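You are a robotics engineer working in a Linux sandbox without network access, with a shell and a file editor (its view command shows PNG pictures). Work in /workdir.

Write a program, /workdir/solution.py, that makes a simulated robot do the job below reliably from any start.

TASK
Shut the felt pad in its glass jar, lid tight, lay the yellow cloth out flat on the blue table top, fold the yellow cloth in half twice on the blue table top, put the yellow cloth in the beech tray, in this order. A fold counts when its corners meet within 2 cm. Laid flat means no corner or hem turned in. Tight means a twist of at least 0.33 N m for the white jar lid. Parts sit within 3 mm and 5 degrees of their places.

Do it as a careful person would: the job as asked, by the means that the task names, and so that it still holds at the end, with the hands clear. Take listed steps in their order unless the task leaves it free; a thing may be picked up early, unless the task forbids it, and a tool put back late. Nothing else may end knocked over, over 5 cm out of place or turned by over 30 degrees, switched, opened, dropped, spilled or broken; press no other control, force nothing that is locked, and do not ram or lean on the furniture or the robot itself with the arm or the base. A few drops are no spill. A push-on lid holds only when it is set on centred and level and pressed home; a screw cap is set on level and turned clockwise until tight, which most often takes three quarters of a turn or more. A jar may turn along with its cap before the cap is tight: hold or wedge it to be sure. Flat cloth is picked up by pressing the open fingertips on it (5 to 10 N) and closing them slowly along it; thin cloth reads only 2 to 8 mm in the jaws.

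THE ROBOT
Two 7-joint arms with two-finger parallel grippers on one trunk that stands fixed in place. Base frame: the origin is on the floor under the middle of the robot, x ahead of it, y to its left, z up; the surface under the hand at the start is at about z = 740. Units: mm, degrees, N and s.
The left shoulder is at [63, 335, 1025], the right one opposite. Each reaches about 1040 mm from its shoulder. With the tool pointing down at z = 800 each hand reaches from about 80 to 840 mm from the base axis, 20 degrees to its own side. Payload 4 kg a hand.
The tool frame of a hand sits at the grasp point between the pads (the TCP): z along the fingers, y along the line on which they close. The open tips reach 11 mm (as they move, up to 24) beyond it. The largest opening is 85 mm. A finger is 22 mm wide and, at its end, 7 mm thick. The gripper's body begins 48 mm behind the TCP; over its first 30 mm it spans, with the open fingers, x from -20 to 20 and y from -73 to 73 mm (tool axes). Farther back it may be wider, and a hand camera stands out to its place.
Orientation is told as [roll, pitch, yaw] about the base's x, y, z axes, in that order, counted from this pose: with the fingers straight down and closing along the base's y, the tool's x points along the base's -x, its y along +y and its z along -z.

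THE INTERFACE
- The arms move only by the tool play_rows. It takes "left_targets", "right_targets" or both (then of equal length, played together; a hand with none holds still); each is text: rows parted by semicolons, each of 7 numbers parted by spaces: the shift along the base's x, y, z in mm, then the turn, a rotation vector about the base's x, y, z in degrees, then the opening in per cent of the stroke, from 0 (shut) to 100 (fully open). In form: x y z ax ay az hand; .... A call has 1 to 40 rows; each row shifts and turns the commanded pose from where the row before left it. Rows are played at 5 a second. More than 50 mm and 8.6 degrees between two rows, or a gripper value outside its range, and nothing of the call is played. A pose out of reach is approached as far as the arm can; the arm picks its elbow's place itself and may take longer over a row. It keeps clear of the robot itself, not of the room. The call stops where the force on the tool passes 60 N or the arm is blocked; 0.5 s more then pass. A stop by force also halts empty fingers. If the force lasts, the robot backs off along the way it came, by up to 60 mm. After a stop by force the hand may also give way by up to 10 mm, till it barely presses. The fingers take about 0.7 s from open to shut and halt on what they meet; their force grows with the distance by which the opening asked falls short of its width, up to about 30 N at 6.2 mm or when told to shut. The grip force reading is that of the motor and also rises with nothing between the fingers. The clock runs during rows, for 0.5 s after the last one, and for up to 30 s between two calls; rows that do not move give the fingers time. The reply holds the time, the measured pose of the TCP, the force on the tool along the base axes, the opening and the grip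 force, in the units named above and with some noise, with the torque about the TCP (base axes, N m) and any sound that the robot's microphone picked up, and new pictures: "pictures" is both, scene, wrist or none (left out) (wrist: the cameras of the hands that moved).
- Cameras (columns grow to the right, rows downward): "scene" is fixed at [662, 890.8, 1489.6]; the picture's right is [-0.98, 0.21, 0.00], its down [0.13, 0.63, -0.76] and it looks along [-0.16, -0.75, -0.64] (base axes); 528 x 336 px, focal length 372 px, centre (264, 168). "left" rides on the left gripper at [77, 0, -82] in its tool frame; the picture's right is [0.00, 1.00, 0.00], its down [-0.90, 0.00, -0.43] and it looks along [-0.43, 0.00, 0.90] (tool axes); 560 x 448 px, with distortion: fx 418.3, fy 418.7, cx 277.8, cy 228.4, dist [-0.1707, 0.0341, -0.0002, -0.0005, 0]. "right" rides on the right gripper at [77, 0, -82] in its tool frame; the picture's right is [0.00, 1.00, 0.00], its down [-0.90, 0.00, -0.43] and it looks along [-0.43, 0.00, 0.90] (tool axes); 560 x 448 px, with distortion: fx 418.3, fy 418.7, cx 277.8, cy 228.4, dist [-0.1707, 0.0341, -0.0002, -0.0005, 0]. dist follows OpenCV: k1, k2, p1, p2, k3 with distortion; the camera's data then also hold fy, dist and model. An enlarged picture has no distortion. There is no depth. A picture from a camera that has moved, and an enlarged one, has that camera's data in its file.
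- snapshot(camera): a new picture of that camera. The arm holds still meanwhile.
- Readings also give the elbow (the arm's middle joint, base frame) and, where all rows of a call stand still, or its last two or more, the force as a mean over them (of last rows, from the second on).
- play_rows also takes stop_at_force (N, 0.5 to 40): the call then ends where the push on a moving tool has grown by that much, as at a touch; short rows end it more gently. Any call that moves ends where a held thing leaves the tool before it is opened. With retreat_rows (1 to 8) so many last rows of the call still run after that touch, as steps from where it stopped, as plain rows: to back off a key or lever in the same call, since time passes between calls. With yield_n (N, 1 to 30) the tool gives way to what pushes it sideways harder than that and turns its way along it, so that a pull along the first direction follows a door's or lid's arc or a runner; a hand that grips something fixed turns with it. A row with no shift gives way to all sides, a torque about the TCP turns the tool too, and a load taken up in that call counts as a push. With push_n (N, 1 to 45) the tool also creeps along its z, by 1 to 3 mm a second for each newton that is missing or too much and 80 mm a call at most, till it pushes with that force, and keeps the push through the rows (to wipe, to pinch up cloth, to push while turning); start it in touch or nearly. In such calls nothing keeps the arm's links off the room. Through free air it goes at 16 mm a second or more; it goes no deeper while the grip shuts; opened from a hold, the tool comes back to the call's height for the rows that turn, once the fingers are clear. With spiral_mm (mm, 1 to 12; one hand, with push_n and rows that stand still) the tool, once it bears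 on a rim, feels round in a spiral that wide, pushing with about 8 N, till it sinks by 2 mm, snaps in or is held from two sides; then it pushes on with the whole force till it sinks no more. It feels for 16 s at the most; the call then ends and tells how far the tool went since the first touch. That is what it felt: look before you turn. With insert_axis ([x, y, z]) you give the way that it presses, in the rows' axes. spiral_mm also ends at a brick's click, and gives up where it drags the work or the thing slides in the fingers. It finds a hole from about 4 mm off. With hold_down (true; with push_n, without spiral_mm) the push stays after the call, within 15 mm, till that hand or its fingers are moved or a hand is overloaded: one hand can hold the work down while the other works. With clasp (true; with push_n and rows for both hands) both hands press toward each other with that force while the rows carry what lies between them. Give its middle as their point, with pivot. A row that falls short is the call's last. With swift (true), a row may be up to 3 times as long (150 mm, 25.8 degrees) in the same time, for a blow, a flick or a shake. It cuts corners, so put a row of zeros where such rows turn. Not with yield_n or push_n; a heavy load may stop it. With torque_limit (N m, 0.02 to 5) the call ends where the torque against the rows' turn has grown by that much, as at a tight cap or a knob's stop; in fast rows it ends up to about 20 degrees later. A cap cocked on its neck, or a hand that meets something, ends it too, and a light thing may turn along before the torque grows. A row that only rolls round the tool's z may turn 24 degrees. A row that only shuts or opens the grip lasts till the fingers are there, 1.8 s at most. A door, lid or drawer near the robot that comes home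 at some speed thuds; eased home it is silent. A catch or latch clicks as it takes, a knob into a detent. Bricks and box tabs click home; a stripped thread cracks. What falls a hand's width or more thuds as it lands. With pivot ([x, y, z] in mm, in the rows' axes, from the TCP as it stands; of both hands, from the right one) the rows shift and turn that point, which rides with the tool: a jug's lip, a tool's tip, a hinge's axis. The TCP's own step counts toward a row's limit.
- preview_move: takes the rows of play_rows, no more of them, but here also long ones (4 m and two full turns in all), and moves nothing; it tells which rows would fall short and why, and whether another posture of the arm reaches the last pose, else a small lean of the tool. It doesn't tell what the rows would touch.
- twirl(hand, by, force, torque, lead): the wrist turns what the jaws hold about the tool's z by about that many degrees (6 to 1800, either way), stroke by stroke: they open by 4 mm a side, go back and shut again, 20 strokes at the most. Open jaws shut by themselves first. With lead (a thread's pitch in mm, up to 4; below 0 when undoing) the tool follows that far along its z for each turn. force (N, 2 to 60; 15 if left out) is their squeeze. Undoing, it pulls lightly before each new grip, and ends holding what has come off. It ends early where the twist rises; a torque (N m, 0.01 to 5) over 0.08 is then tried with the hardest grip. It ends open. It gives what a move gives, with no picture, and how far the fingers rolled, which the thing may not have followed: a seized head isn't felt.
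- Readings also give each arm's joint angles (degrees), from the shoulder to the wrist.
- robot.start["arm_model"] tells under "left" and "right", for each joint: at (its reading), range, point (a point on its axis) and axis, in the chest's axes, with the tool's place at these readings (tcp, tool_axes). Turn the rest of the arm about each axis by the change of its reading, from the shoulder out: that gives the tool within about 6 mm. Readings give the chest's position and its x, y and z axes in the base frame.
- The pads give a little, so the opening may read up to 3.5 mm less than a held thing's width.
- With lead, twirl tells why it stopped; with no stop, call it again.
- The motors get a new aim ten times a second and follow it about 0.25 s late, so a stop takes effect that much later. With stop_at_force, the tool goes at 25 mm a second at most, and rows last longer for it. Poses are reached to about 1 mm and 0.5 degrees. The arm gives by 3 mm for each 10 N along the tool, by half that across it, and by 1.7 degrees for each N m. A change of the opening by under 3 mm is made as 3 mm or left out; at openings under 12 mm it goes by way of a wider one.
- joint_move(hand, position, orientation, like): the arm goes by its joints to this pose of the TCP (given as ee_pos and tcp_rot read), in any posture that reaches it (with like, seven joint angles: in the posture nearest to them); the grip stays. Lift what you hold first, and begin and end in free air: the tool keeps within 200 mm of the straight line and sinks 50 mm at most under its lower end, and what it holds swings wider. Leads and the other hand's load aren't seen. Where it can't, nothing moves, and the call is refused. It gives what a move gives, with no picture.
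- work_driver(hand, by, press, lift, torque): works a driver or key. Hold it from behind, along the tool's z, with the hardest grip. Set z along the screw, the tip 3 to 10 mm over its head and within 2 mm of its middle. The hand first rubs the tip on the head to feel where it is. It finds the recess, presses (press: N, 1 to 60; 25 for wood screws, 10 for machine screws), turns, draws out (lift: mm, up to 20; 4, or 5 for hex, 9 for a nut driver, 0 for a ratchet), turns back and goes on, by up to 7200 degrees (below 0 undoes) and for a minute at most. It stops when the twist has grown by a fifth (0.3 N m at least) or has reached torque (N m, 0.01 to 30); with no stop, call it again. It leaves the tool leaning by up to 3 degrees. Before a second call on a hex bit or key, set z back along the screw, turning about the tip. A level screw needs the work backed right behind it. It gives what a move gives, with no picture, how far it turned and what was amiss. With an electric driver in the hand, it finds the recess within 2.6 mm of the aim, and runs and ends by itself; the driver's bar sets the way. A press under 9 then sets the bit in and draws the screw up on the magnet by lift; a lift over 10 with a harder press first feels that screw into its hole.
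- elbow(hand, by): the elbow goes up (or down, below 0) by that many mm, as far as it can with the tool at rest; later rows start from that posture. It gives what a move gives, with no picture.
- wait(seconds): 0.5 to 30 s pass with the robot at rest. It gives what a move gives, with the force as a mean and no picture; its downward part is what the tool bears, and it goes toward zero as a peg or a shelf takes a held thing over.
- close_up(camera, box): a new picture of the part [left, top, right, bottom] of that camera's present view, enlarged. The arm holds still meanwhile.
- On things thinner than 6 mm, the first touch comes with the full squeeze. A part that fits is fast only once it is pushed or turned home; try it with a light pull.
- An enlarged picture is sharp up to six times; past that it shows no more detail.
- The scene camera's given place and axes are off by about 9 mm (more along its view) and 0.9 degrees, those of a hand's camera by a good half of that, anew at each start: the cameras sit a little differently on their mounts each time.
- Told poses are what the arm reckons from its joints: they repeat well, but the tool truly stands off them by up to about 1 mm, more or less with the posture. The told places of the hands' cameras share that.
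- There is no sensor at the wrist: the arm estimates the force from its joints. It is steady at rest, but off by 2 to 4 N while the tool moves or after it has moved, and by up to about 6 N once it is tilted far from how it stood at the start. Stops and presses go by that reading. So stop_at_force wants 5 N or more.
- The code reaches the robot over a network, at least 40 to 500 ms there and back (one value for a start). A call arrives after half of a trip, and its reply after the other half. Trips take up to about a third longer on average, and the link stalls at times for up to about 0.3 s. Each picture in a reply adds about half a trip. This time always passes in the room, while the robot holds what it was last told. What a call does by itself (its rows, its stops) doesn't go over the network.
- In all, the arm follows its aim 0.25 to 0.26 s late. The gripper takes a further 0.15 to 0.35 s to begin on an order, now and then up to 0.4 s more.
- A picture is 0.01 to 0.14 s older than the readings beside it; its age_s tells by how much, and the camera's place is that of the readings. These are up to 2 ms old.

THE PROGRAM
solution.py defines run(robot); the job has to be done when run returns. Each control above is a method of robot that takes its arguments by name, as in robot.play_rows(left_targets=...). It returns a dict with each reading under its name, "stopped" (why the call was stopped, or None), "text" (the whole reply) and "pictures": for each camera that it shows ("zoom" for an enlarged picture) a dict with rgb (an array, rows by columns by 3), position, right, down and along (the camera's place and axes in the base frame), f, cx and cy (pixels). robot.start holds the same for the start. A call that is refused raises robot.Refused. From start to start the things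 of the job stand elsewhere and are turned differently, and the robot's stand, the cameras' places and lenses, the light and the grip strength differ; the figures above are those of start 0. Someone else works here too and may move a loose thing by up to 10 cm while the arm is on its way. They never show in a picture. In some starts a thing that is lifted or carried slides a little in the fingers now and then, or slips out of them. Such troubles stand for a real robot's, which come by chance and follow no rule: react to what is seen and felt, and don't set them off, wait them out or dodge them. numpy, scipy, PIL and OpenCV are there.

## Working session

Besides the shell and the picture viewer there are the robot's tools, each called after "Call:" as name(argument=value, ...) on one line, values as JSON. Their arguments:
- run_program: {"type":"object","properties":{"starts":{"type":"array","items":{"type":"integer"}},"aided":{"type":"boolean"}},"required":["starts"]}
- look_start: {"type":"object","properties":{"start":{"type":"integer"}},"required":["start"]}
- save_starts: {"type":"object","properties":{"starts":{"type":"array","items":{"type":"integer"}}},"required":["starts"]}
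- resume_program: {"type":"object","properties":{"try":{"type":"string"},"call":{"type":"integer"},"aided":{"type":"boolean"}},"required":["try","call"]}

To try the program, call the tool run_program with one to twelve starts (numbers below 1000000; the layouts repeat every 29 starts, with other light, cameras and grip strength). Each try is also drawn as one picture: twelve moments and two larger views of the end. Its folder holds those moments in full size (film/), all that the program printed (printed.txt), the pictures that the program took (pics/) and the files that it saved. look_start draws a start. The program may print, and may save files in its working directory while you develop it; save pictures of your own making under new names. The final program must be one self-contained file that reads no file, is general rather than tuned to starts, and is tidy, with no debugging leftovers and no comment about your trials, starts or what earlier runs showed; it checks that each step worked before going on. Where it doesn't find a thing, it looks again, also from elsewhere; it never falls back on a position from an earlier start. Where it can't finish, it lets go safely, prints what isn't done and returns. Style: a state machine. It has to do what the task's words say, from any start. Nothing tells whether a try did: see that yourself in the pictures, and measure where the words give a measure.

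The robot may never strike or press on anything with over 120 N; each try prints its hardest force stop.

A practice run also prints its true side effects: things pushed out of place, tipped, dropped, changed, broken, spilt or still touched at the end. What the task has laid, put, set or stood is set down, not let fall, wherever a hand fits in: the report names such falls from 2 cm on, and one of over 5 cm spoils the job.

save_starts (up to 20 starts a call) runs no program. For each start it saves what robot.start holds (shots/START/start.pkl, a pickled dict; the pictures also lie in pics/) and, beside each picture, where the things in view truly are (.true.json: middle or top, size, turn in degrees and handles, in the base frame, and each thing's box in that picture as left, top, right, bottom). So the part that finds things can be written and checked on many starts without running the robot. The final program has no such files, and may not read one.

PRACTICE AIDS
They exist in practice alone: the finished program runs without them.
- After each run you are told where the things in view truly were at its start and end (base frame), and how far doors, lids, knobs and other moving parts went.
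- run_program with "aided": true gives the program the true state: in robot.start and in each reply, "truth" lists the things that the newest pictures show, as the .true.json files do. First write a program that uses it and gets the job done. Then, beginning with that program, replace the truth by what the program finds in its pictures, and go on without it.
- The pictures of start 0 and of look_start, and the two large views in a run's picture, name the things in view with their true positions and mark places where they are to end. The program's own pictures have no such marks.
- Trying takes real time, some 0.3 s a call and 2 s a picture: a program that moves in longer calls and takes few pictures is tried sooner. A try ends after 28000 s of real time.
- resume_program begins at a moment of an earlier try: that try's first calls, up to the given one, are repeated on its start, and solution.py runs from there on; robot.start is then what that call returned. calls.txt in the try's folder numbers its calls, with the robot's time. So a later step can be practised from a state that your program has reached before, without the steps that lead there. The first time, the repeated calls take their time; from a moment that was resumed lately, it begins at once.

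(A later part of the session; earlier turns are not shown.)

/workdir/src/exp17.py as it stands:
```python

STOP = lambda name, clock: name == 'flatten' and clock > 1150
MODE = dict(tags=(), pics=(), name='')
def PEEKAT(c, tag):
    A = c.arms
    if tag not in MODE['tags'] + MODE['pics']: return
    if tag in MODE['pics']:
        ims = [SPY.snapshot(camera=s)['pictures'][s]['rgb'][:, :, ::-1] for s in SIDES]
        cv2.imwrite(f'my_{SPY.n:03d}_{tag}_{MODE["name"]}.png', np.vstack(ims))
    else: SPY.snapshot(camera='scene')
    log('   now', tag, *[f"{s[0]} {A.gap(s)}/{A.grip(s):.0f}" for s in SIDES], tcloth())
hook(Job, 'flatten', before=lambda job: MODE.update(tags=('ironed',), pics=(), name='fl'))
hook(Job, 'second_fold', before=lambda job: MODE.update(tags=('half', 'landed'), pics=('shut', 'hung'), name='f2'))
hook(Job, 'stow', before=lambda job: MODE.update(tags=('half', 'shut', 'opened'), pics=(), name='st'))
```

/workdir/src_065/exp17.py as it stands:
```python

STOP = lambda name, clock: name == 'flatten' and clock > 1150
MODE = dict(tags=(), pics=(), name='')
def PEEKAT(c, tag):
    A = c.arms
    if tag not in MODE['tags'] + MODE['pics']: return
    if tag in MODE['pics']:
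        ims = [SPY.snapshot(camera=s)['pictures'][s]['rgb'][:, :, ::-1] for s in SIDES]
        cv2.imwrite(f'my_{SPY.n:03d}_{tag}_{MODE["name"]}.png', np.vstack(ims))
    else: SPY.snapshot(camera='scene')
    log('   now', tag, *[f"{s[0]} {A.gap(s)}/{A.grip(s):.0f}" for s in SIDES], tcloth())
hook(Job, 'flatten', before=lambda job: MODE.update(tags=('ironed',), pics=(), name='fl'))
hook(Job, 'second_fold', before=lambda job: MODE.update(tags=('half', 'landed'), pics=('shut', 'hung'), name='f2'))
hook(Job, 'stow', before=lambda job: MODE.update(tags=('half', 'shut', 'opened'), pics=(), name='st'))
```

```bash
cd /workdir && tools/b.sh dev.py exp17.py && cat src/d_plan.py
```

```text
2304 solution.py
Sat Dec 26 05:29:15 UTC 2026


# ---------------------------------------------------------------- planning a lay

PINCH = 50.0  # the opening with which the fingers are set on the cloth
GATHER = 18.0  # how far the hand follows the outer finger in, so that the inner one stands still
HEM = 66.0  # the cloth between its edge and the inner finger
SCOOP = 35.0  # how much of the folded cloth the fingers scoop up
TRAIL = 145.0  # how far behind the hand the point lies that drawn cloth turns about
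ROLL, CREST, TUG = 12.0, 100.0, 100.0
TAUT = 378.0  # the most that the hands go apart to pull an edge taut
LEANS = [(a, b) for a in range(-72, 73, 12) for b in range(-60, 61, 12) if np.hypot(a, b) < 74]


@dataclass
class Pinch(Pose):
    """Open fingertips on the cloth: the way that they gather it, how far the hand follows, the place where they
    end up holding it, that point of the tool, and the corner's `loose` and `roll`."""
    closing: np.ndarray = None
    gather: float = 0.0
    point: np.ndarray = None
    tip: np.ndarray = None
    loose: bool = False
    roll: float = 0.0

    def gathered(self, pose, gap, opening=PINCH):
        """Where the hand that stands at `pose` is to be when its fingers have closed from `opening` to `gap`."""
        tips = pose.p + pose.axes @ [self.tip[0], 0.0, tip_length(opening)] + at(self.closing * self.gather, 0.0)
        return Pose(tips, pose.heading, pose.lean + self.closing * self.roll).carrying([self.tip[0], 0.0, tip_length(gap)])


def pinch_offers(corner, outline, sense, fussy):
    """Ways to pinch the cloth at a corner, with the camera to one side (sense 1 or -1) of the closing line.
    The hand leans only across that line, so that both fingertips touch."""
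    slides = sorted(itertools.product(range(0, 61, 6), range(0, 31, 6)), key=norm)
    gather = GATHER * (corner.outer > -PINCH / 2)
    offers = []
    for angle in corner.angle + np.array([0.0, 9.0, -9.0] if corner.exact else [0.0, 15.0, -15.0, 30.0, -30.0, 45.0, -45.0, 67.0, -67.0, 90.0]):
        c, s = ray(angle)
        closing = c * corner.inward + s * corner.along
        first = corner.point + corner.along * (corner.inset + abs(s) * PINCH / 2) + corner.inward * (corner.outer + abs(c) * PINCH / 2)
        spots = (first + a * corner.along + b * corner.inward for a, b in slides)
        spot = next((p for p in spots if corner.exact or min(outline.depth(p + k * closing * PINCH / 2) for k in (-1, 1)) > 2.0), None)
        if spot is None:
            continue
        heading = bearing(closing) + 90.0 * sense
        for tilt in np.arange(-48.0, 49.0, 8.0):
            if corner.loose and tilt * ray(heading) @ corner.along < LEAN:
                continue
            edge = -11.0 * np.sign(tilt)
            cost = 0.5 * abs(tilt) + (6.0 if corner.exact else fussy) * abs(angle - corner.angle) + 0.5 * norm(spot - first)
            pinch = Pinch(at(spot, TOP + 1.0), heading, ray(heading) * tilt + closing * corner.roll / 2, cost, closing, gather,
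                          spot + closing * gather, np.array([edge, 0.0, tip_length(0.0)]), corner.loose, corner.roll)
            offers.append(pinch.carrying([edge, 0.0, tip_length(PINCH)]))
    return offers


def pinches(table, corners, outline, fussy):
    """All the sets of pinches, by hand, with which one or two corners can be taken."""
    offers = [{sense: pinch_offers(corner, outline, sense, fussy) for sense in (1, -1)} for corner in corners]
    found = (table.choose({side: offer[sense] for side, offer, sense in zip(sides, offers, senses)}, PINCH)
             for sides in itertools.permutations(SIDES, len(corners))
             for senses in itertools.product((1, -1), repeat=len(corners)))
    return [holds for holds in found if holds]


def cost_of(poses):
    return sum(pose.cost for pose in poses.values())


def unwinds(first, second):
    """Whether a wrist would have to go the long way round between two sets of poses."""
    return any(abs(spin(side, second[side]) - spin(side, pose)) > 150.0 for side, pose in first.items())


@dataclass
class Lane:
    """Where cloth is laid: the hands start above `start` and go along `way`; its trailing edge ends at `edge`."""
    start: np.ndarray
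    edge: np.ndarray
    way: np.ndarray
    over_edge: bool
    cost: float


@dataclass
class Lay:
    """What is to be done with the cloth: it is `length` long, `head` of it in the fingers or ahead of them, and `width`
    wide, and is to lie on the `floor` within `area`; the hands may first pull it taut, `span` apart at the most."""
    area: Patch
    length: float
    width: float
    head: float = HEM
    span: float = 0.0
    fussy: float = 1.0
    flip: float = 10.0
    glide: float = 34.0
    smooth: float = 0.0
    ahead: float = 0.0
    short: float = 20.0
    pitch: float = 0.0
    graze: float = 0.0
    drags: tuple = (90.0, 50.0, 20.0)
    inland: float = 23.0
    homeward: float = 0.0
    iron: bool = False

    @property
    def tail(self):
        return self.length - self.head

    def lanes(self, table):
        area = self.area
        for angle in np.arange(0.0, 360.0, 22.5):
            way = turned(area.u, angle)
            over_edge = bool(way @ table.v > 0.99)
            for drag in (0.0,) if over_edge else self.drags:
                length = self.length + drag
                slack = area.half - (np.abs(ray(angle)) * length + np.abs(ray(angle + 90.0)) * self.width) / 2
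                if slack.min() < 0.0:
                    continue
                for u, v in itertools.product(*(np.linspace(-s, s, 1 + 2 * int(np.ceil(s / 70))) for s in slack)):
                    edge = area.point(u, v) - way * (length / 2 - drag)
                    back = table.local(edge)[1] + table.half[1] + 22.0 if over_edge else drag or 115.0
                    cost = 0.0 if over_edge else self.inland + 0.3 * (self.drags[0] - drag) + self.homeward * max(0.0, -way @ table.v)
                    cost += 8.0 * (np.abs([u, v]) >= slack).sum()
                    cost += self.homeward * abs((edge + way * self.length)[1]) / 700.0 * (not over_edge)
                    yield Lane(edge - way * back, edge, way, over_edge, cost + 0.01 * np.hypot(u, v))


@dataclass
class Carry:
    """Cloth in one or both hands. The line between them is to be turned by `turn`, and made `spread` times as long."""
    table: Table
    holds: dict
    turn: float
    spread: float = 1.0

    @property
    def middle(self):
        return np.mean([hold.point for hold in self.holds.values()], axis=0)

    @property
    def span(self):
        return 2.0 * norm(next(iter(self.holds.values())).point - self.middle)

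    def points(self, middle, short=0.0):
        """The places of the hands round a middle, with `short` degrees of the turn still to come."""
        return {side: middle + turned(hold.point - self.middle, self.turn - short) * self.spread
                for side, hold in self.holds.items()}

    def poses(self, points, z, short=0.0, opening=0.0, pitch=(0.0, 0.0)):
        """Poses that hold the cloth at these points, the fingers pointing as nearly `pitch` off straight down as may be.
        With an opening, they are to let go there: the fingertips' lowest corner is at z, and either finger has that much room."""
        offers, touching = {}, opening > 0.0
        for side, hold in self.holds.items():
            heading = hold.heading + self.turn - short
            first = hold.lean @ ray(hold.heading)
            wanted = norm(pitch) * np.sign(pitch @ left_of(ray(heading)))
            lag = (STAGES * (WIDE - 14.0) + 14.0 - PINCH) / 2 * hold.loose * (at(unit(pitch), 0.0) if norm(pitch) else -UP)
            offers[side] = []
            for a, b in LEANS:
                if hold.loose and a * np.sign(first) < LEAN - 5.0:
                    continue
                cost = 0.5 * abs(a) + 0.2 * abs(a - first) + (1.5 if touching else 0.7) * abs(b - wanted)
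                pose = Pose(at(points[side], z) + lag, heading, turned(np.array([a, b], float), heading), cost)
                rise = 11.0 * abs(pose.axes[2, 0]) + hold.tip[0] * pose.axes[2, 0] + 8.0 * abs(pose.axes[2, 1])
                offers[side].append(pose.carrying(hold.tip - pose.axes[2] * rise * touching))
        return self.table.choose(offers, 2.0 * opening)

    def route(self, marks):
        """Poses for each of the marks, or None if one is out of reach or a wrist would have to unwind on the way."""
        found = []
        for mark in marks:
            poses = self.poses(*mark)
            if not poses or found and unwinds(found[-1], poses):
                return None
            found.append(poses)
        return found

    def lift(self, hub, lay):
        """Up from the top and round, till the cloth hangs free over the hub."""
        height = lay.tail + 70.0
        parts = np.linspace(0.0, 1.0, 2 + int(abs(self.turn) / 30.0 + 1.0))
        return self.route((self.points(self.middle + (hub - self.middle) * part, short),
                           TOP + 80.0 + (height - 80.0) * min(1.0, 1.6 * part), short)
                          for part, short in zip(parts, self.turn * (1.0 - parts)))

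    def iron(self, hub, lane, lay):
        """From hanging free over the hub, a detour that draws the cloth's end over the front edge, to open tucks."""
        table, height = self.table, TOP + lay.tail + 70.0
        short = wrap(bearing(lane.way) - bearing(table.v))
        for aside, reach in itertools.product((0.0, -60.0, 60.0, 120.0, 180.0), (250.0, 200.0)):
            front = table.point(table.local(lay.area.centre)[0] + aside, -table.half[1] - 22.0)
            over = front + table.v * reach
            marks = [(hub, height, 0.0), ((hub + front) / 2, height, 0.5), (front, height, 1.0), (front, TOP + 200.0, 1.0),
                     (over, TOP + 90.0, 1.0), (over, TOP + 220.0, 1.0), ((over + hub) / 2, height, 1.0), (hub, height, 0.5), (hub, height, 0.0)]
            route = self.route((self.points(xy, short * part), z, short * part) for xy, z, part in marks)
            if route:
                return route
        return []

    def run(self, lane, lay):
        """From hanging free, down along the lane to the floor. The cloth's end brushes the floor first, or its edge."""
        if lane.over_edge:
            hang = min(200.0, lay.tail - 50.0)
            marks = [(lane.start, hang), (lane.start + lane.way * 0.85 * hang, lay.glide + 6.0)]
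        else:
            graze = max(60.0, norm(lane.edge - lane.start) - 30.0) if lay.graze else 60.0
            marks = [(lane.start, lay.tail + 12.0 + lay.graze), (lane.start + lane.way * graze, lay.tail - 18.0 + lay.graze)]
        marks = [(self.points(xy), TOP + z) for xy, z in [(lane.start, lay.tail + 70.0), *marks]]
        pitch = lane.way * lay.pitch
        marks.append((self.points(lane.edge + lane.way * (lay.tail - lay.short)), TOP + lay.glide, 0.0, 0.0, pitch))
        end = self.points(lane.edge + lane.way * lay.tail)
        if lay.pitch:
            marks.append((end, TOP + 5.0, 0.0, 1.0, pitch))
        return self.route(marks + [(end, TOP + 5.0, 0.0, PINCH)] * (lay.pitch >= 0.0))


def strain(side, xy):
    """Roughly how many degrees the hand has to lean to get there."""
    return max(0.0, norm(xy - SHOULDER[side][:2]) - 660.0) / 5.0


@dataclass(eq=False)
class Plan:
    lay: Lay
    carry: Carry
    lane: Lane
    hub: np.ndarray
    flipped: bool
    cost: float
    lift: list = None
    run: list = None

    def __lt__(self, other):
        return self.cost < other.cost

    @property
    def wide(self):
        """The carry with the hands as far apart as they may come."""
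        return replace(self.carry, spread=max(1.0, self.lay.span / max(self.carry.span, 1.0)))


def drafts(table, zone, outline, corners, lay):
    """Pairings of pinches and lanes, with a first guess of their cost.
    A held hem comes out flat only if it lands the same side up as it lay, and not flipped."""
    spots, lanes = zone.grid(30.0, -110.0).reshape(-1, 2), list(lay.lanes(table))
    for holds in pinches(table, corners, outline, lay.fussy):
        points = [hold.point for hold in holds.values()]
        body = corners[0].inward if len(points) == 1 else left_of(unit(points[1] - points[0]))
        body = body * np.copysign(1.0, body @ (outline.middle - points[0]))
        hub = min(spots, key=lambda xy: max(norm(xy - SHOULDER[side][:2]) for side in holds) + 0.3 * norm(xy - zone.centre))
        for lane, flipped in itertools.product(lanes, (False, True)):
            turn = wrap(bearing(-lane.way) - bearing(body) + 180.0 * flipped)
            cost = cost_of(holds) + lane.cost + abs(turn) / 9.0 + lay.flip * flipped
            plan = Plan(lay, Carry(table, holds, turn), lane, hub, flipped, cost)
            strains = [strain(side, xy) for middle in (lane.start, lane.edge + lane.way * lay.tail)
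                       for side, xy in plan.wide.points(middle).items()]
            if max(strains) < 75.0 and (len(points) == 1 or abs(turn) < 140.0):
                yield replace(plan, cost=plan.cost + 0.5 * sum(strains))


def repriced(plans, surcharge, patience):
    """The plans, which come cheapest first, in the order that they have with a surcharge; None rules a plan out.
    The cheapest so far is given out at the latest when `patience` of them are waiting."""
    waiting = []
    for plan in plans:
        while waiting and (waiting[0].cost <= plan.cost or len(waiting) > patience):
            yield heapq.heappop(waiting)
        more = surcharge(plan)
        if more is not None:
            plan.cost += more
            heapq.heappush(waiting, plan)
    yield from sorted(waiting)


def plans_to_lay(table, zone, outline, corners, lay, after=lambda plan: 0.0):
    """Ways to take the cloth by the corners and lay it, the cheapest first. `after` tells what a plan costs later on."""
    lifts = {}

    def work_out(plan):
        wide, key = plan.wide, (id(plan.carry.holds), round(plan.carry.turn))
        if key not in lifts:
            lift = wide.poses(wide.points(plan.hub), TOP + lay.tail + 70.0) and plan.carry.lift(plan.hub, lay)
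            lifts[key] = lift, 50.0 * bool(lift and lay.iron and not plan.lane.over_edge and not wide.iron(plan.hub, plan.lane, lay))
        plan.lift, unironed = lifts[key]
        plan.run = plan.lift and wide.run(plan.lane, lay)
        return 0.5 * cost_of(plan.run[-1]) + unironed if plan.run and not unwinds(plan.lift[-1], plan.run[0]) else None

    plans = repriced(sorted(drafts(table, zone, outline, corners, lay)), after, 1000)
    return repriced(itertools.islice(plans, 400), work_out, 14)


def whole_lay(zone, corners, span):
    """The lay for cloth that is held by both ends of one edge, which is to leave it flat."""
    width = min(CLOTH, key=lambda side: abs(side - norm(corners[0].point - corners[1].point)))
    return Lay(zone, CLOTH.sum() - width, max(width, span), corners[0].outer + HEM - 7.0, span, flip=100.0, glide=45.0,
               short=16.0, smooth=12.0, ahead=6.0, pitch=36.0, inland=80.0, homeward=70.0, iron=True)


def edge_costs(table, zone):
    """The bearings that the edges of a flat cloth face, and what it costs to lay the cloth out by each edge."""
    corners, found = Patch(zone.point(0.0, -15.0), zone.u, CLOTH / 2).corners, []
    for k in range(4):
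        ends = side_corners(corners, k)
        plans = plans_to_lay(table, zone, Outline.through(corners), ends, whole_lay(zone, ends, TAUT),
                             lambda plan: None if plan.flipped else 0.0)
        found.append((bearing(-ends[0].inward), next((plan.cost for plan in plans), 450.0)))
    return np.transpose(found)


def middle_line(corners, k, crease=None):
    """The two ends of the line that halves the k-th side of a rectangle and the opposite one, to be pinched astride.
    If the cloth has a crease toward some way, its layers are loose at the other end."""
    ends = [(corners[i] + corners[(i + 1) % 4]) / 2 for i in (k, (k + 2) % 4)]
    along = unit(ends[1] - ends[0])
    loose = [crease is not None and way @ crease > 0.0 for way in (along, -along)]
    return [Corner(end, way, left_of(along), inset=17.0 if free else 11.0, outer=-PINCH / 2, exact=True, loose=free)
            for end, way, free in zip(ends, (along, -along), loose)]


def plans_to_fold(table, zone, tray, outline, k, crease):
    """Ways to halve the k-th side of the cloth, the cheapest first, with a look ahead to the next step: the pinch for
    the second fold, or if there is a crease already, the way into the tray."""
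    corners, costs = outline.corners(), {}
    lengths = sides_of(corners)
    length, width = lengths[[k, k - 2]].mean() / 2, lengths[[k - 1, k - 3]].mean()

    def next_step(plan):
        lane = plan.lane
        key = tuple(np.round(np.concatenate([lane.edge / 30.0, lane.way * 10.0])))
        if key not in costs and crease is None:
            strip = Patch(lane.edge + lane.way * length / 2, left_of(lane.way), np.array([width, length]) / 2).corners
            costs[key] = min(map(cost_of, pinches(table, middle_line(strip, 0, lane.way), Outline(strip), 3.0)), default=500.0)
        elif key not in costs:
            hitch = lane.edge + lane.way * (length - SCOOP + TUG)
            found = tows(table, tray, hitch, lane.way, length) if zone.margin(hitch + lane.way * (SCOOP + 25.0)) > 0.0 else ()
            costs[key] = min((tow.cost for tow in found), default=500.0) + 150.0 * lane.over_edge
        return costs[key]

    lay = Lay(zone, length, width, head=PINCH / 2, flip=0.0, pitch=-48.0)
    if crease is not None:
        lay = replace(lay, graze=8.0, drags=(180.0, 140.0, 100.0))
    return plans_to_lay(table, zone, outline, middle_line(corners, k, crease), lay, next_step)


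@dataclass
class Tow:
    """The places of a hand that draws the folded cloth along, its heights, and by how much the cloth has turned at each."""
    places: np.ndarray
    heights: np.ndarray
    turns: np.ndarray
    cost: float = 0.0


def tugs(hitch, crease, _):
    """A short pull straight on."""
    yield Tow(hitch + np.outer([0.5 * TUG, TUG - 10.0, TUG], crease), TOP + np.array([24.0, 24.0, 7.0]), np.zeros(3))


def tow_to(goal, way, hitch, crease, lead, ahead):
    """The places of a hand that draws the cloth, never pushing it, to arrive along `way`, and the cloth's heading at each.
    It goes `lead` steps straight on, and then aims at the line of arrival, so many mm `ahead`."""
    places, headings = [hitch], [bearing(crease)]
    while (goal - places[-1]) @ way > 1.0 and len(places) < 24:
        aim = goal - way * max(0.0, (goal - places[-1]) @ way - ahead)
        off = np.clip(wrap(bearing(aim - places[-1]) - headings[-1]), -85.0, 85.0) * (len(places) > lead)
        step = ray(headings[-1] + off) * min(40.0, norm(goal - places[-1]))
        places.append(places[-1] + step)
        headings.append(headings[-1] + wrap(bearing(step + ray(headings[-1]) * TRAIL) - headings[-1]))
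    return np.array(places[1:]), np.array(headings[1:])


def tows(top, tray, hitch, crease, length):
    """The ways into the tray, for cloth that is held at `hitch` and trails `length` back from its crease."""
    for way in (tray.u, tray.v, -tray.u, -tray.v):
        rim, goal = tray.centre - way * TRAY_HALF.mean(), tray.centre + way * (length / 2 - SCOOP + 5.0)
        if (rim - hitch) @ way < 20.0 or way @ top.u < 0.6:
            continue
        for lead, ahead in itertools.product(range(5), (50.0, 100.0, 200.0)):
            places, headings = tow_to(goal, way, hitch, crease, lead, ahead)
            over = int(np.argmax((places - rim) @ way > 0.0))
            skew, aside = abs(wrap(headings[over] - bearing(way))), abs((places[over] - rim) @ left_of(way))
            turns = headings - bearing(crease)
            if norm(places[-1] - goal) < 1.0 and skew < 35.0 and aside < 25.0 and top.margin(places) > 40.0:
                rising = np.interp([tray.margin(xy) for xy in places], [-120.0, -45.0], [24.0, CREST])
                heights = TOP + np.minimum(rising, np.interp(np.linalg.norm(places - goal, axis=1), [0.0, 150.0], [40.0, CREST]))
                heights[-1] = TRAY_FLOOR + 7.0
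                yield Tow(places, heights, turns, 0.4 * np.abs(np.diff(turns, prepend=0.0)).sum() + skew + aside + 0.5 * len(places))


def routes_to_tow(table, outline, crease, tows_from):
    """Pinches at the middle of the last crease, with routes along the tows and the way that the cloth then points; the
    cheapest first. The cloth never hangs free, for then its inner layer would slide out."""
    corners, found = outline.corners(), []
    k = min(range(4), key=lambda k: side_corners(corners, k)[0].inward @ crease)
    ends, length = side_corners(corners, k), sides_of(corners)[[k - 1, k - 3]].mean()
    middle = replace(ends[0], point=(ends[0].point + ends[1].point) / 2, inset=0.0, outer=SCOOP - PINCH, exact=True, roll=ROLL)
    for holds in pinches(table, [middle], outline, 1.0):
        (side, hold), = holds.items()
        for tow in sorted(tows_from(hold.point, -hold.closing, length), key=lambda tow: tow.cost)[:4]:
            carry = Carry(table, holds, tow.turns[-1])
            marks = [({side: xy}, z, carry.turn - turn) for xy, z, turn in zip(tow.places, tow.heights, tow.turns)]
            route = carry.route([({side: hold.point}, max(TOP + 20.0, tow.heights[0] - 30.0), carry.turn), *marks[:-1], (*marks[-1], 34.0)])
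            if route:
                found.append((hold.cost + tow.cost + np.mean([cost_of(poses) for poses in route]), holds, route, turned(-hold.closing, carry.turn)))
    return [item[1:] for item in sorted(found, key=lambda item: item[0])]
```

Call:
run_program(starts=[120,126,127,131,132,138,140,135,136,118,119,122], aided=true)

```text
start 120: the program ran to its end; ended at 1174 s after 503 calls; force stops 0; side effects: none; picture: runs/068_start120/film.png
truly, at the start (base frame, mm): glass jar middle [828.0, -214.0, 770.0], turned 134.0 degrees; felt pad middle [524.0, -245.0, 752.0], turned -52.0 degrees; white jar lid middle [583.0, -158.0, 747.0], turned 114.0 degrees; yellow cloth middle [534.0, -504.0, 762.0], its own corners [[517.0, -490.0, 741.0], [434.0, -565.0, 741.0], [632.0, -595.0, 741.0], [637.0, -448.0, 741.0]], 25% lying open; blue table top top [502.0, -488.0, 740.0], turned 45.0 degrees; cloth tray top [343.0, -748.0, 746.0], turned -141.0 degrees; beech tray middle [343.0, -748.0, 757.0], turned -141.0 degrees
truly, at the end (base frame, mm): glass jar middle [685.0, -37.0, 770.0], turned 48.0 degrees; white jar lid middle [685.0, -37.0, 796.0], turned 109.0 degrees; yellow cloth middle [617.0, -301.0, 741.0], its own corners [[360.0, -317.0, 741.0], [623.0, -555.0, 741.0], [873.0, -287.0, 743.0], [615.0, -47.0, 741.0]], 99% lying open; blue table top top [502.0, -488.0, 740.0], turned 45.0 degrees; cloth tray top [343.0, -748.0, 746.0], turned -141.0 degrees

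start 126: the program ran to its end; ended at 1180 s after 531 calls; force stops 0; side effects: none; picture: runs/068_start126/film.png
truly, at the start (base frame, mm): glass jar middle [376.0, 822.0, 770.0], turned 17.0 degrees; felt pad middle [342.0, 448.0, 752.0], turned -150.0 degrees; white jar lid middle [282.0, 733.0, 747.0], turned -102.0 degrees; yellow cloth middle [511.0, 524.0, 763.0], its own corners [[494.0, 505.0, 741.0], [559.0, 387.0, 741.0], [627.0, 573.0, 741.0], [461.0, 667.0, 741.0]], 26% lying open; blue table top top [559.0, 502.0, 740.0], turned 135.0 degrees; cloth tray top [730.0, 332.0, 746.0], turned -76.0 degrees
truly, at the end (base frame, mm): glass jar middle [88.0, 696.0, 770.0], turned -67.0 degrees; white jar lid middle [88.0, 696.0, 796.0], turned -112.0 degrees; yellow cloth middle [564.0, 636.0, 752.0], its own corners [[537.0, 566.0, 742.0], [618.0, 651.0, 741.0], [454.0, 795.0, 741.0], [597.0, 590.0, 765.0]], 33% lying open; blue table top top [559.0, 502.0, 740.0], turned 135.0 degrees; cloth tray top [730.0, 332.0, 746.0], turned -76.0 degrees; short maple divider middle [-125.0, 783.0, 769.0], turned -45.0 degrees

start 127: the program ran to its end; ended at 1155 s after 510 calls; force stops 0; side effects: none; picture: runs/068_start127/film.png
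truly, at the start (base frame, mm): glass jar middle [520.0, -343.0, 770.0], turned -46.0 degrees; felt pad middle [613.0, -231.0, 752.0], turned 45.0 degrees; white jar lid middle [638.0, -448.0, 747.0], turned 46.0 degrees; yellow cloth middle [412.0, -560.0, 766.0], its own corners [[394.0, -544.0, 741.0], [275.0, -571.0, 741.0], [464.0, -671.0, 741.0], [557.0, -535.0, 741.0]], 21% lying open; blue table top top [431.0, -559.0, 740.0], turned 45.0 degrees; cloth tray top [186.0, -709.0, 746.0], turned -120.0 degrees; beech tray middle [186.0, -709.0, 757.0], turned -120.0 degrees
truly, at the end (base frame, mm): glass jar middle [624.0, -92.0, 770.0], turned -139.0 degrees; white jar lid middle [624.0, -92.0, 796.0], turned 54.0 degrees; yellow cloth middle [506.0, -497.0, 749.0], its own corners [[533.0, -267.0, 741.0], [336.0, -499.0, 741.0], [541.0, -629.0, 741.0], [656.0, -472.0, 741.0]], 64% lying open; blue table top top [431.0, -559.0, 740.0], turned 45.0 degrees; beech tray middle [186.0, -709.0, 757.0], turned -120.0 degrees
second_fold: stopped in row 2 (right hand): the arm was blocked; the commanded pose is now the measured one
second_fold: stopped in row 2 (right hand): the arm was blocked; the commanded pose is now the measured one

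start 131: the program ran to its end; ended at 1164 s after 459 calls; force stops 0; side effects: none; picture: runs/068_start131/film.png
truly, at the start (base frame, mm): glass jar middle [159.0, 629.0, 770.0], turned 78.0 degrees; felt pad middle [351.0, 616.0, 752.0], turned -75.0 degrees; white jar lid middle [333.0, 722.0, 747.0], turned -162.0 degrees; yellow cloth middle [565.0, 472.0, 767.0], its own corners [[554.0, 461.0, 741.0], [570.0, 348.0, 741.0], [662.0, 471.0, 741.0], [575.0, 584.0, 743.0]], 19% lying open; blue table top top [594.0, 467.0, 740.0], turned 135.0 degrees; cloth tray top [827.0, 309.0, 746.0], turned -56.0 degrees; short maple divider middle [-90.0, 747.0, 769.0], turned -45.0 degrees; red wedge middle [-47.0, 922.0, 752.0], turned -45.0 degrees; short maple divider middle [-111.0, 769.0, 769.0], turned -45.0 degrees; short maple divider middle [-132.0, 790.0, 769.0], turned -45.0 degrees; short maple divider middle [-153.0, 811.0, 769.0], turned -45.0 degrees
truly, at the end (base frame, mm): glass jar middle [132.0, 660.0, 770.0], turned -14.0 degrees; white jar lid middle [132.0, 660.0, 796.0], turned -149.0 degrees; yellow cloth middle [445.0, 573.0, 745.0], its own corners [[461.0, 709.0, 751.0], [611.0, 609.0, 750.0], [436.0, 331.0, 741.0], [301.0, 523.0, 743.0]], 70% lying open; blue table top top [594.0, 467.0, 740.0], turned 135.0 degrees; cloth tray top [827.0, 309.0, 746.0], turned -56.0 degrees; short maple divider middle [-90.0, 747.0, 769.0], turned -45.0 degrees
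flatten: the fingers caught no cloth

start 132: the program ran to its end; ended at 1185 s after 476 calls; force stops 0; side effects: none; picture: runs/068_start132/film.png
truly, at the start (base frame, mm): glass jar middle [309.0, 563.0, 770.0], turned 163.0 degrees; felt pad middle [183.0, 637.0, 752.0], turned 20.0 degrees; white jar lid middle [256.0, 692.0, 747.0], turned -5.0 degrees; yellow cloth middle [614.0, 486.0, 763.0], its own corners [[593.0, 488.0, 741.0], [616.0, 358.0, 741.0], [712.0, 531.0, 741.0], [643.0, 615.0, 768.0]], 23% lying open; cloth tray top [759.0, 275.0, 746.0], turned -55.0 degrees; short maple divider middle [-90.0, 747.0, 769.0], turned -45.0 degrees; red wedge middle [-47.0, 922.0, 752.0], turned -45.0 degrees; short maple divider middle [-111.0, 769.0, 769.0], turned -45.0 degrees; short maple divider middle [-132.0, 790.0, 769.0], turned -45.0 degrees; short maple divider middle [-153.0, 811.0, 769.0], turned -45.0 degrees; slotted holder middle [-153.0, 811.0, 750.0], turned -45.0 degrees
truly, at the end (base frame, mm): glass jar middle [130.0, 663.0, 770.0], turned 92.0 degrees; white jar lid middle [130.0, 663.0, 796.0], turned -6.0 degrees; yellow cloth middle [484.0, 540.0, 743.0], its own corners [[727.0, 550.0, 741.0], [504.0, 793.0, 742.0], [234.0, 535.0, 741.0], [470.0, 322.0, 741.0]], 93% lying open; blue table top top [594.0, 467.0, 740.0], turned 135.0 degrees; cloth tray top [759.0, 275.0, 746.0], turned -55.0 degrees; beech tray middle [759.0, 275.0, 757.0], turned -55.0 degrees
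flatten: the fingers caught no cloth

start 138: the program ran to its end; ended at 1177 s after 538 calls; force stops 0; side effects: none; picture: runs/068_start138/film.png
truly, at the start (base frame, mm): glass jar middle [807.0, -257.0, 770.0], turned 23.0 degrees; felt pad middle [638.0, -223.0, 752.0], turned 146.0 degrees; white jar lid middle [573.0, -348.0, 747.0], turned -24.0 degrees; yellow cloth middle [555.0, -550.0, 768.0], its own corners [[562.0, -530.0, 741.0], [435.0, -508.0, 741.0], [547.0, -660.0, 775.0], [704.0, -529.0, 763.0]], 21% lying open; blue table top top [573.0, -559.0, 740.0], turned 45.0 degrees; cloth tray top [400.0, -677.0, 746.0], turned -122.0 degrees; beech tray middle [400.0, -677.0, 757.0], turned -122.0 degrees
truly, at the end (base frame, mm): glass jar middle [764.0, -95.0, 770.0], turned -65.0 degrees; white jar lid middle [764.0, -95.0, 796.0], turned -15.0 degrees; yellow cloth middle [650.0, -437.0, 742.0], its own corners [[393.0, -446.0, 742.0], [620.0, -668.0, 742.0], [909.0, -439.0, 741.0], [661.0, -186.0, 741.0]], 94% lying open; blue table top top [573.0, -559.0, 740.0], turned 45.0 degrees; cloth tray top [400.0, -677.0, 746.0], turned -122.0 degrees; beech tray middle [400.0, -677.0, 757.0], turned -122.0 degrees
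tighten: joint_move was refused: it found no way there; nothing moved
flatten: the cloth can't be laid at this span
flatten: the fingers caught no cloth

start 140: the program ran to its end; ended at 1214 s after 487 calls; force stops 0; side effects: none; picture: runs/068_start140/film.png
truly, at the start (base frame, mm): glass jar middle [384.0, 474.0, 770.0], turned -122.0 degrees; felt pad middle [416.0, 554.0, 752.0], turned -98.0 degrees; white jar lid middle [304.0, 693.0, 747.0], turned 102.0 degrees; yellow cloth middle [653.0, 476.0, 762.0], its own corners [[621.0, 467.0, 741.0], [610.0, 339.0, 741.0], [703.0, 477.0, 742.0], [698.0, 608.0, 741.0]], 27% lying open; blue table top top [629.0, 431.0, 740.0], turned 135.0 degrees; cloth tray top [775.0, 290.0, 746.0], turned -56.0 degrees
truly, at the end (base frame, mm): glass jar middle [168.0, 619.0, 770.0], turned -166.0 degrees; white jar lid middle [168.0, 619.0, 796.0], turned 139.0 degrees; yellow cloth middle [506.0, 531.0, 742.0], its own corners [[507.0, 785.0, 746.0], [269.0, 525.0, 741.0], [512.0, 277.0, 741.0], [738.0, 526.0, 741.0]], 96% lying open; blue table top top [629.0, 431.0, 740.0], turned 135.0 degrees; cloth tray top [775.0, 290.0, 746.0], turned -56.0 degrees; beech tray middle [775.0, 290.0, 757.0], turned -56.0 degrees
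pad: the jar is not where it was
lid: stopped in row 7 (left hand): the held thing left the tool; the commanded pose is now the measured one

start 135: the program ran to its end; ended at 1187 s after 558 calls; force stops 0; side effects: none; picture: runs/068_start135/film.png
truly, at the start (base frame, mm): glass jar middle [512.0, 302.0, 770.0], turned -129.0 degrees; felt pad middle [362.0, 278.0, 752.0], turned -149.0 degrees; white jar lid middle [372.0, 355.0, 747.0], turned -73.0 degrees; yellow cloth middle [468.0, 33.0, 762.0], its own corners [[456.0, 57.0, 741.0], [386.0, -50.0, 741.0], [558.0, -8.0, 742.0], [563.0, 110.0, 741.0]], 21% lying open; blue table top top [500.0, -40.0, 740.0], turned 90.0 degrees; cloth tray top [480.0, -266.0, 746.0], turned -74.0 degrees; beech tray middle [480.0, -266.0, 757.0], turned -74.0 degrees
truly, at the end (base frame, mm): glass jar middle [666.0, 422.0, 770.0], turned -147.0 degrees; white jar lid middle [666.0, 422.0, 796.0], turned -9.0 degrees; yellow cloth middle [476.0, 104.0, 742.0], its own corners [[296.0, 292.0, 743.0], [615.0, 263.0, 741.0], [659.0, -80.0, 741.0], [315.0, -82.0, 750.0]], 97% lying open; blue table top top [500.0, -40.0, 740.0], turned 90.0 degrees; cloth tray top [480.0, -266.0, 746.0], turned -74.0 degrees; beech tray middle [480.0, -266.0, 757.0], turned -74.0 degrees
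tighten: the jar has been moved

start 136: the program ran to its end; ended at 1196 s after 601 calls; force stops 1, the hardest at 68 N; side effects: none; picture: runs/068_start136/film.png
truly, at the start (base frame, mm): glass jar middle [584.0, 212.0, 770.0], turned 70.0 degrees; felt pad middle [395.0, 94.0, 752.0], turned -66.0 degrees; white jar lid middle [436.0, 321.0, 747.0], turned 2.0 degrees; yellow cloth middle [572.0, 6.0, 762.0], its own corners [[545.0, 24.0, 741.0], [480.0, -81.0, 741.0], [653.0, -26.0, 742.0], [663.0, 129.0, 767.0]], 22% lying open; blue table top top [500.0, -40.0, 740.0], turned 90.0 degrees; cloth tray top [566.0, -330.0, 746.0], turned -93.0 degrees; beech tray middle [566.0, -330.0, 757.0], turned -93.0 degrees
truly, at the end (base frame, mm): glass jar middle [668.0, 415.0, 770.0], turned 105.0 degrees; white jar lid middle [668.0, 415.0, 796.0], turned 97.0 degrees; yellow cloth middle [443.0, 52.0, 753.0], its own corners [[337.0, -5.0, 751.0], [421.0, 282.0, 741.0], [508.0, -9.0, 741.0], [451.0, -3.0, 752.0]], 32% lying open; blue table top top [500.0, -40.0, 740.0], turned 90.0 degrees; cloth tray top [566.0, -330.0, 746.0], turned -93.0 degrees; short maple divider middle [215.0, 642.0, 769.0], turned -90.0 degrees; short maple divider middle [215.0, 672.0, 769.0], turned -90.0 degrees; short maple divider middle [215.0, 702.0, 769.0], turned -90.0 degrees; short maple divider middle [215.0, 732.0, 769.0], turned -90.0 degrees; slotted holder middle [215.0, 732.0, 750.0], turned -90.0 degrees; short maple divider middle [215.0, 762.0, 769.0], turned -90.0 degrees
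flatten: stopped in row 29 (right hand): the force on the tool passed its limit at 68 N (the readings are from after the stop) (hand on the other arm); the commanded pose is now the measured one

start 118: the program ran to its end; ended at 1169 s after 562 calls; force stops 0; side effects: none; picture: runs/068_start118/film.png
truly, at the start (base frame, mm): glass jar middle [612.0, 187.0, 770.0], turned -160.0 degrees; felt pad middle [550.0, 278.0, 752.0], turned -2.0 degrees; white jar lid middle [770.0, 248.0, 747.0], turned 6.0 degrees; yellow cloth middle [717.0, 25.0, 761.0], its own corners [[686.0, 22.0, 741.0], [735.0, -98.0, 766.0], [781.0, -11.0, 741.0], [741.0, 164.0, 741.0]], 25% lying open; blue table top top [700.0, -90.0, 740.0], turned 90.0 degrees; cloth tray top [753.0, -402.0, 746.0], turned -69.0 degrees
truly, at the end (base frame, mm): glass jar middle [508.0, 375.0, 770.0], turned 128.0 degrees; white jar lid middle [508.0, 375.0, 796.0], turned 22.0 degrees; yellow cloth middle [656.0, 14.0, 742.0], its own corners [[831.0, -159.0, 741.0], [837.0, 191.0, 741.0], [465.0, 179.0, 741.0], [494.0, -141.0, 756.0]], 94% lying open; blue table top top [700.0, -90.0, 740.0], turned 90.0 degrees; cloth tray top [753.0, -402.0, 746.0], turned -69.0 degrees
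lid: the lid did not sit level on the jar
flatten: joint_move was refused: it found no way there; nothing moved

start 119: the program ran to its end; ended at 1283 s after 547 calls; force stops 1, the hardest at 60 N; side effects: none; picture: runs/068_start119/film.png
truly, at the start (base frame, mm): glass jar middle [612.0, 37.0, 770.0], turned 30.0 degrees; felt pad middle [754.0, 148.0, 752.0], turned -19.0 degrees; white jar lid middle [623.0, 242.0, 747.0], turned 144.0 degrees; yellow cloth middle [683.0, -120.0, 764.0], its own corners [[663.0, -126.0, 741.0], [650.0, -242.0, 741.0], [787.0, -109.0, 741.0], [732.0, 23.0, 749.0]], 22% lying open; blue table top top [700.0, -140.0, 740.0], turned 90.0 degrees; cloth tray top [734.0, -454.0, 746.0], turned -98.0 degrees; short maple divider middle [415.0, 542.0, 769.0], turned -90.0 degrees; short maple divider middle [415.0, 572.0, 769.0], turned -90.0 degrees; beech tray middle [734.0, -454.0, 757.0], turned -98.0 degrees
truly, at the end (base frame, mm): glass jar middle [505.0, 322.0, 770.0], turned -49.0 degrees; white jar lid middle [505.0, 322.0, 796.0], turned 137.0 degrees; yellow cloth middle [661.0, 13.0, 750.0], its own corners [[572.0, 180.0, 741.0], [584.0, -121.0, 741.0], [588.0, -94.0, 741.0], [599.0, 155.0, 741.0]], 39% lying open; blue table top top [700.0, -140.0, 740.0], turned 90.0 degrees; cloth tray top [734.0, -454.0, 746.0], turned -98.0 degrees; short maple divider middle [415.0, 542.0, 769.0], turned -90.0 degrees; short maple divider middle [415.0, 572.0, 769.0], turned -90.0 degrees; short maple divider middle [415.0, 602.0, 769.0], turned -90.0 degrees; short maple divider middle [415.0, 632.0, 769.0], turned -90.0 degrees; short maple divider middle [415.0, 662.0, 769.0],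 turned -90.0 degrees; slotted holder middle [415.0, 632.0, 750.0], turned -90.0 degrees; short maple divider middle [415.0, 692.0, 769.0], turned -90.0 degrees; short maple divider middle [415.0, 722.0, 769.0], turned -90.0 degrees; red wedge middle [569.0, 750.0, 752.0], turned -90.0 degrees
lid: the lid did not sit level on the jar
lid: the lid did not sit level on the jar
lid: the lid did not sit level on the jar
stow: stopped in row 20 (right hand): the force on the tool passed its limit at 60 N (the readings are from after the stop); the commanded pose is now the measured one

start 122: the program ran to its end; ended at 1153 s after 469 calls; force stops 0; side effects: none; picture: runs/068_start122/film.png
truly, at the start (base frame, mm): glass jar middle [513.0, 202.0, 770.0], turned -173.0 degrees; felt pad middle [548.0, 94.0, 752.0], turned -114.0 degrees; white jar lid middle [616.0, 200.0, 747.0], turned -53.0 degrees; yellow cloth middle [709.0, -32.0, 762.0], its own corners [[690.0, -24.0, 741.0], [634.0, -136.0, 741.0], [815.0, -51.0, 742.0], [799.0, 54.0, 741.0]], 26% lying open; blue table top top [650.0, -140.0, 740.0], turned 90.0 degrees; cloth tray top [630.0, -442.0, 746.0], turned -77.0 degrees; beech tray middle [630.0, -442.0, 757.0], turned -77.0 degrees
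truly, at the end (base frame, mm): glass jar middle [458.0, 333.0, 770.0], turned 85.0 degrees; white jar lid middle [458.0, 333.0, 796.0], turned -64.0 degrees; yellow cloth middle [627.0, -16.0, 751.0], its own corners [[564.0, 155.0, 766.0], [578.0, -127.0, 770.0], [650.0, -2.0, 741.0], [602.0, -28.0, 749.0]], 27% lying open; blue table top top [650.0, -140.0, 740.0], turned 90.0 degrees; cloth tray top [630.0, -443.0, 746.0], turned -77.0 degrees; beech tray middle [630.0, -443.0, 757.0], turned -77.0 degrees; short maple divider middle [365.0, 542.0, 769.0], turned -90.0 degrees
```

```bash
cd /workdir && python tools/sum.py 068
```

```text
Traceback (most recent call last):
  File "/workdir/tools/sum.py", line 20, in <module>
    out.append(f"[{'FOLD ' if m[1]=='True' else ''}{m[2]}{'S' if float(m[3]) else ''} t{m[5]} w{m[6]}]")
                              ~^^^
TypeError: 'NoneType' object is not subscriptable
```

```bash
cd /workdir && cat tools/sum.py; cat tools/show.py; grep -h "PLAN" runs/068_start118/log.txt | head -5
```

```text
import sys,glob,re,pickle,numpy as np
from scipy.spatial.distance import pdist
# compact story of the cloth part of each run
for d in sorted(sum([glob.glob(f'/workdir/runs/{a}*' if 'start' not in a else f'/workdir/runs/{a}') for a in sys.argv[1:]],[]),key=lambda d:int(d.split('start')[1])):
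    out=[]; state=''
    for l in open(d+'/log.txt'):
        if l.startswith('STATE'):
            s=l.split()[1]
            if s!=state and s not in('begin','calibrate','stand_jar'): out.append(f"<{s[:6]} {float(l.split()[3][2:]):.0f}>")
            state=s
        elif 'LOOK' in l:
            m=re.search(r'share ([\d.]+).*flat (\w+).*miss (\S+)',l); t=re.search(r'q (\[\[.*\]\])',l)
            o=f"{float(m[1]):.2f}"+('F' if m[2]=='True' else '')
            if t and state!='flatten':
                q=np.array(eval(t[1]),float); D=np.sort(pdist(q))
                o+=f"(est {m[3]} true {D[0]:.0f},{D[1]:.0f})" if state=='second_fold' else f"(est {m[3]} true max {D[-1]:.0f})"
            out.append(o)
        elif 'PLAN' in l:
            m=re.search(r'fold (\w+) span (\d+)->([\d.]+) cost (\d+) turn (\S+) way (\S+)',l)
            out.append(f"[{'FOLD ' if m[1]=='True' else ''}{m[2]}{'S' if float(m[3]) else ''} t{m[5]} w{m[6]}]")
        elif 'STOW' in l: out.append('[STOW '+' '.join(re.findall(r"'(right|left)'",l))+' '+' '.join(re.findall(r"', (-?\d+)",l))+']')
        elif 'VERDICT' in l: out.append('=='+l.split()[-1]+'==')
        elif 'SWEEP' in l: out.append('SW'+l.split()[1])
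        elif 'VARIANT' in l: out.append('{'+l.split()[1]+'}')
        elif 'STRETCH' in l: out.append('>'+l.split()[-1])
        elif 'PREVIEW' in l: out[-1:]=[out[-1]+'x'] if out else []
        elif 'PULL' in l: out.append('PULL' if 'True' in l else 'nopull')
        elif l.startswith('PRINT'): out.append('!'+l[6:].strip()[:60]+'!')
        elif 'left the tool' in l and out[-1]!='LOST': out.append('LOST')
        elif l.startswith('Traceback'): out.append('EXC')
    print(d.split('/')[-1][:3],d.split('start')[1],' '.join(out))
# show.py run[:from[:to]] ... : top views of the looks with the plans
exec(open('/workdir/tools/v0.py').read())
def tile(r,plan,name,W=int(os.environ.get('W',300))):
    T=Table(*r['top']); v=View(r['view']['picture'],r['view']['mount'],r['view']['cast'])
    sc=560/W; O=Outline(r['points']); c=T.point(T.local(O.middle)[0],0); H=int(520/sc)
    uu,vv=np.meshgrid((np.arange(W)-W/2)*sc,(H/2-np.arange(H))*sc); xy=c+uu[...,None]*T.u+vv[...,None]*T.v
    im=np.clip(v.sample(v.picture['rgb'],xy,TOP+2)*1.35,0,255).astype(np.uint8)[:,:,::-1].copy()
    px=lambda p:(int((p[:2]-c)@T.u/sc+W/2),int(H/2-(p[:2]-c)@T.v/sc))
    t=r['truth'].get('yellow cloth')
    if t:
        for p in np.array(t['own_corners']): cv2.circle(im,px(p),5,(0,0,255) if p[2]<748 else (255,0,255),1)
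    if plan:
        for s,(p,cl) in plan['holds'].items():
            cv2.line(im,px(p-cl*(GATHER+25)),px(p+cl*(25-GATHER)),(255,255,255),1); cv2.putText(im,s[0],px(p),0,0.45,(0,255,0),1)
        cv2.arrowedLine(im,px(plan['edge']),px(plan['edge']+plan['way']*50),(255,255,0),1)
    cv2.putText(im,f"{name} n{r['n']} {O.share:.2f}"+(' S' if plan and plan['span'] else '')+(' F' if plan and plan['fold'] else ''),(2,12),0,0.42,(255,255,255),1)
    return im
if __name__=='__main__':
    tiles=[]
    for a in sys.argv[1:]:
        run,*rng=a.split(':'); R=pickle.load(open(f'/workdir/runs/{run}/rec.pkl','rb'))
        L=[(r,R[i+1] if i+1<len(R) and R[i+1]['kind']=='plan' else None) for i,r in enumerate(R) if r['kind']=='look']
        L=L[int(rng[0]) if rng and rng[0] else 0:int(rng[1]) if len(rng)>1 else None]
        tiles+=[tile(r,p,run.split('start')[1]) for r,p in L]
    grid(tiles,int(os.environ.get('C',5)))
  PLAN fold False span 188->370.0 cost 51 turn 16 way 90 edge [-164 -188] l[-216   58] cl36 tilt8 r[-36   5] cl-148 tilt8
  PLAN fold False span 290->0.0 cost 120 turn -60 flip way 90 edge [ -93 -211] l[-180 -120] cl146 tilt8 r[-34 130] cl163 tilt32
  PLAN fold False span 260->0.0 cost 56 turn -17 flip way 90 edge [ -90 -211] l[-127  -96] cl104 tilt0 r[120 -21] cl106 tilt0
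  PLAN fold False span 306->378.0 cost 191 turn -91 whole way -180 edge [ 13 -22] l[-268 -118] cl90 tilt0 r[  37 -113] cl91 tilt0
  PLAN fold False span 327->378.0 cost 126 turn -90 whole way 90 edge [-129 -187] l[-269 -163] cl-2 tilt0 r[-267  164] cl27 tilt48
```

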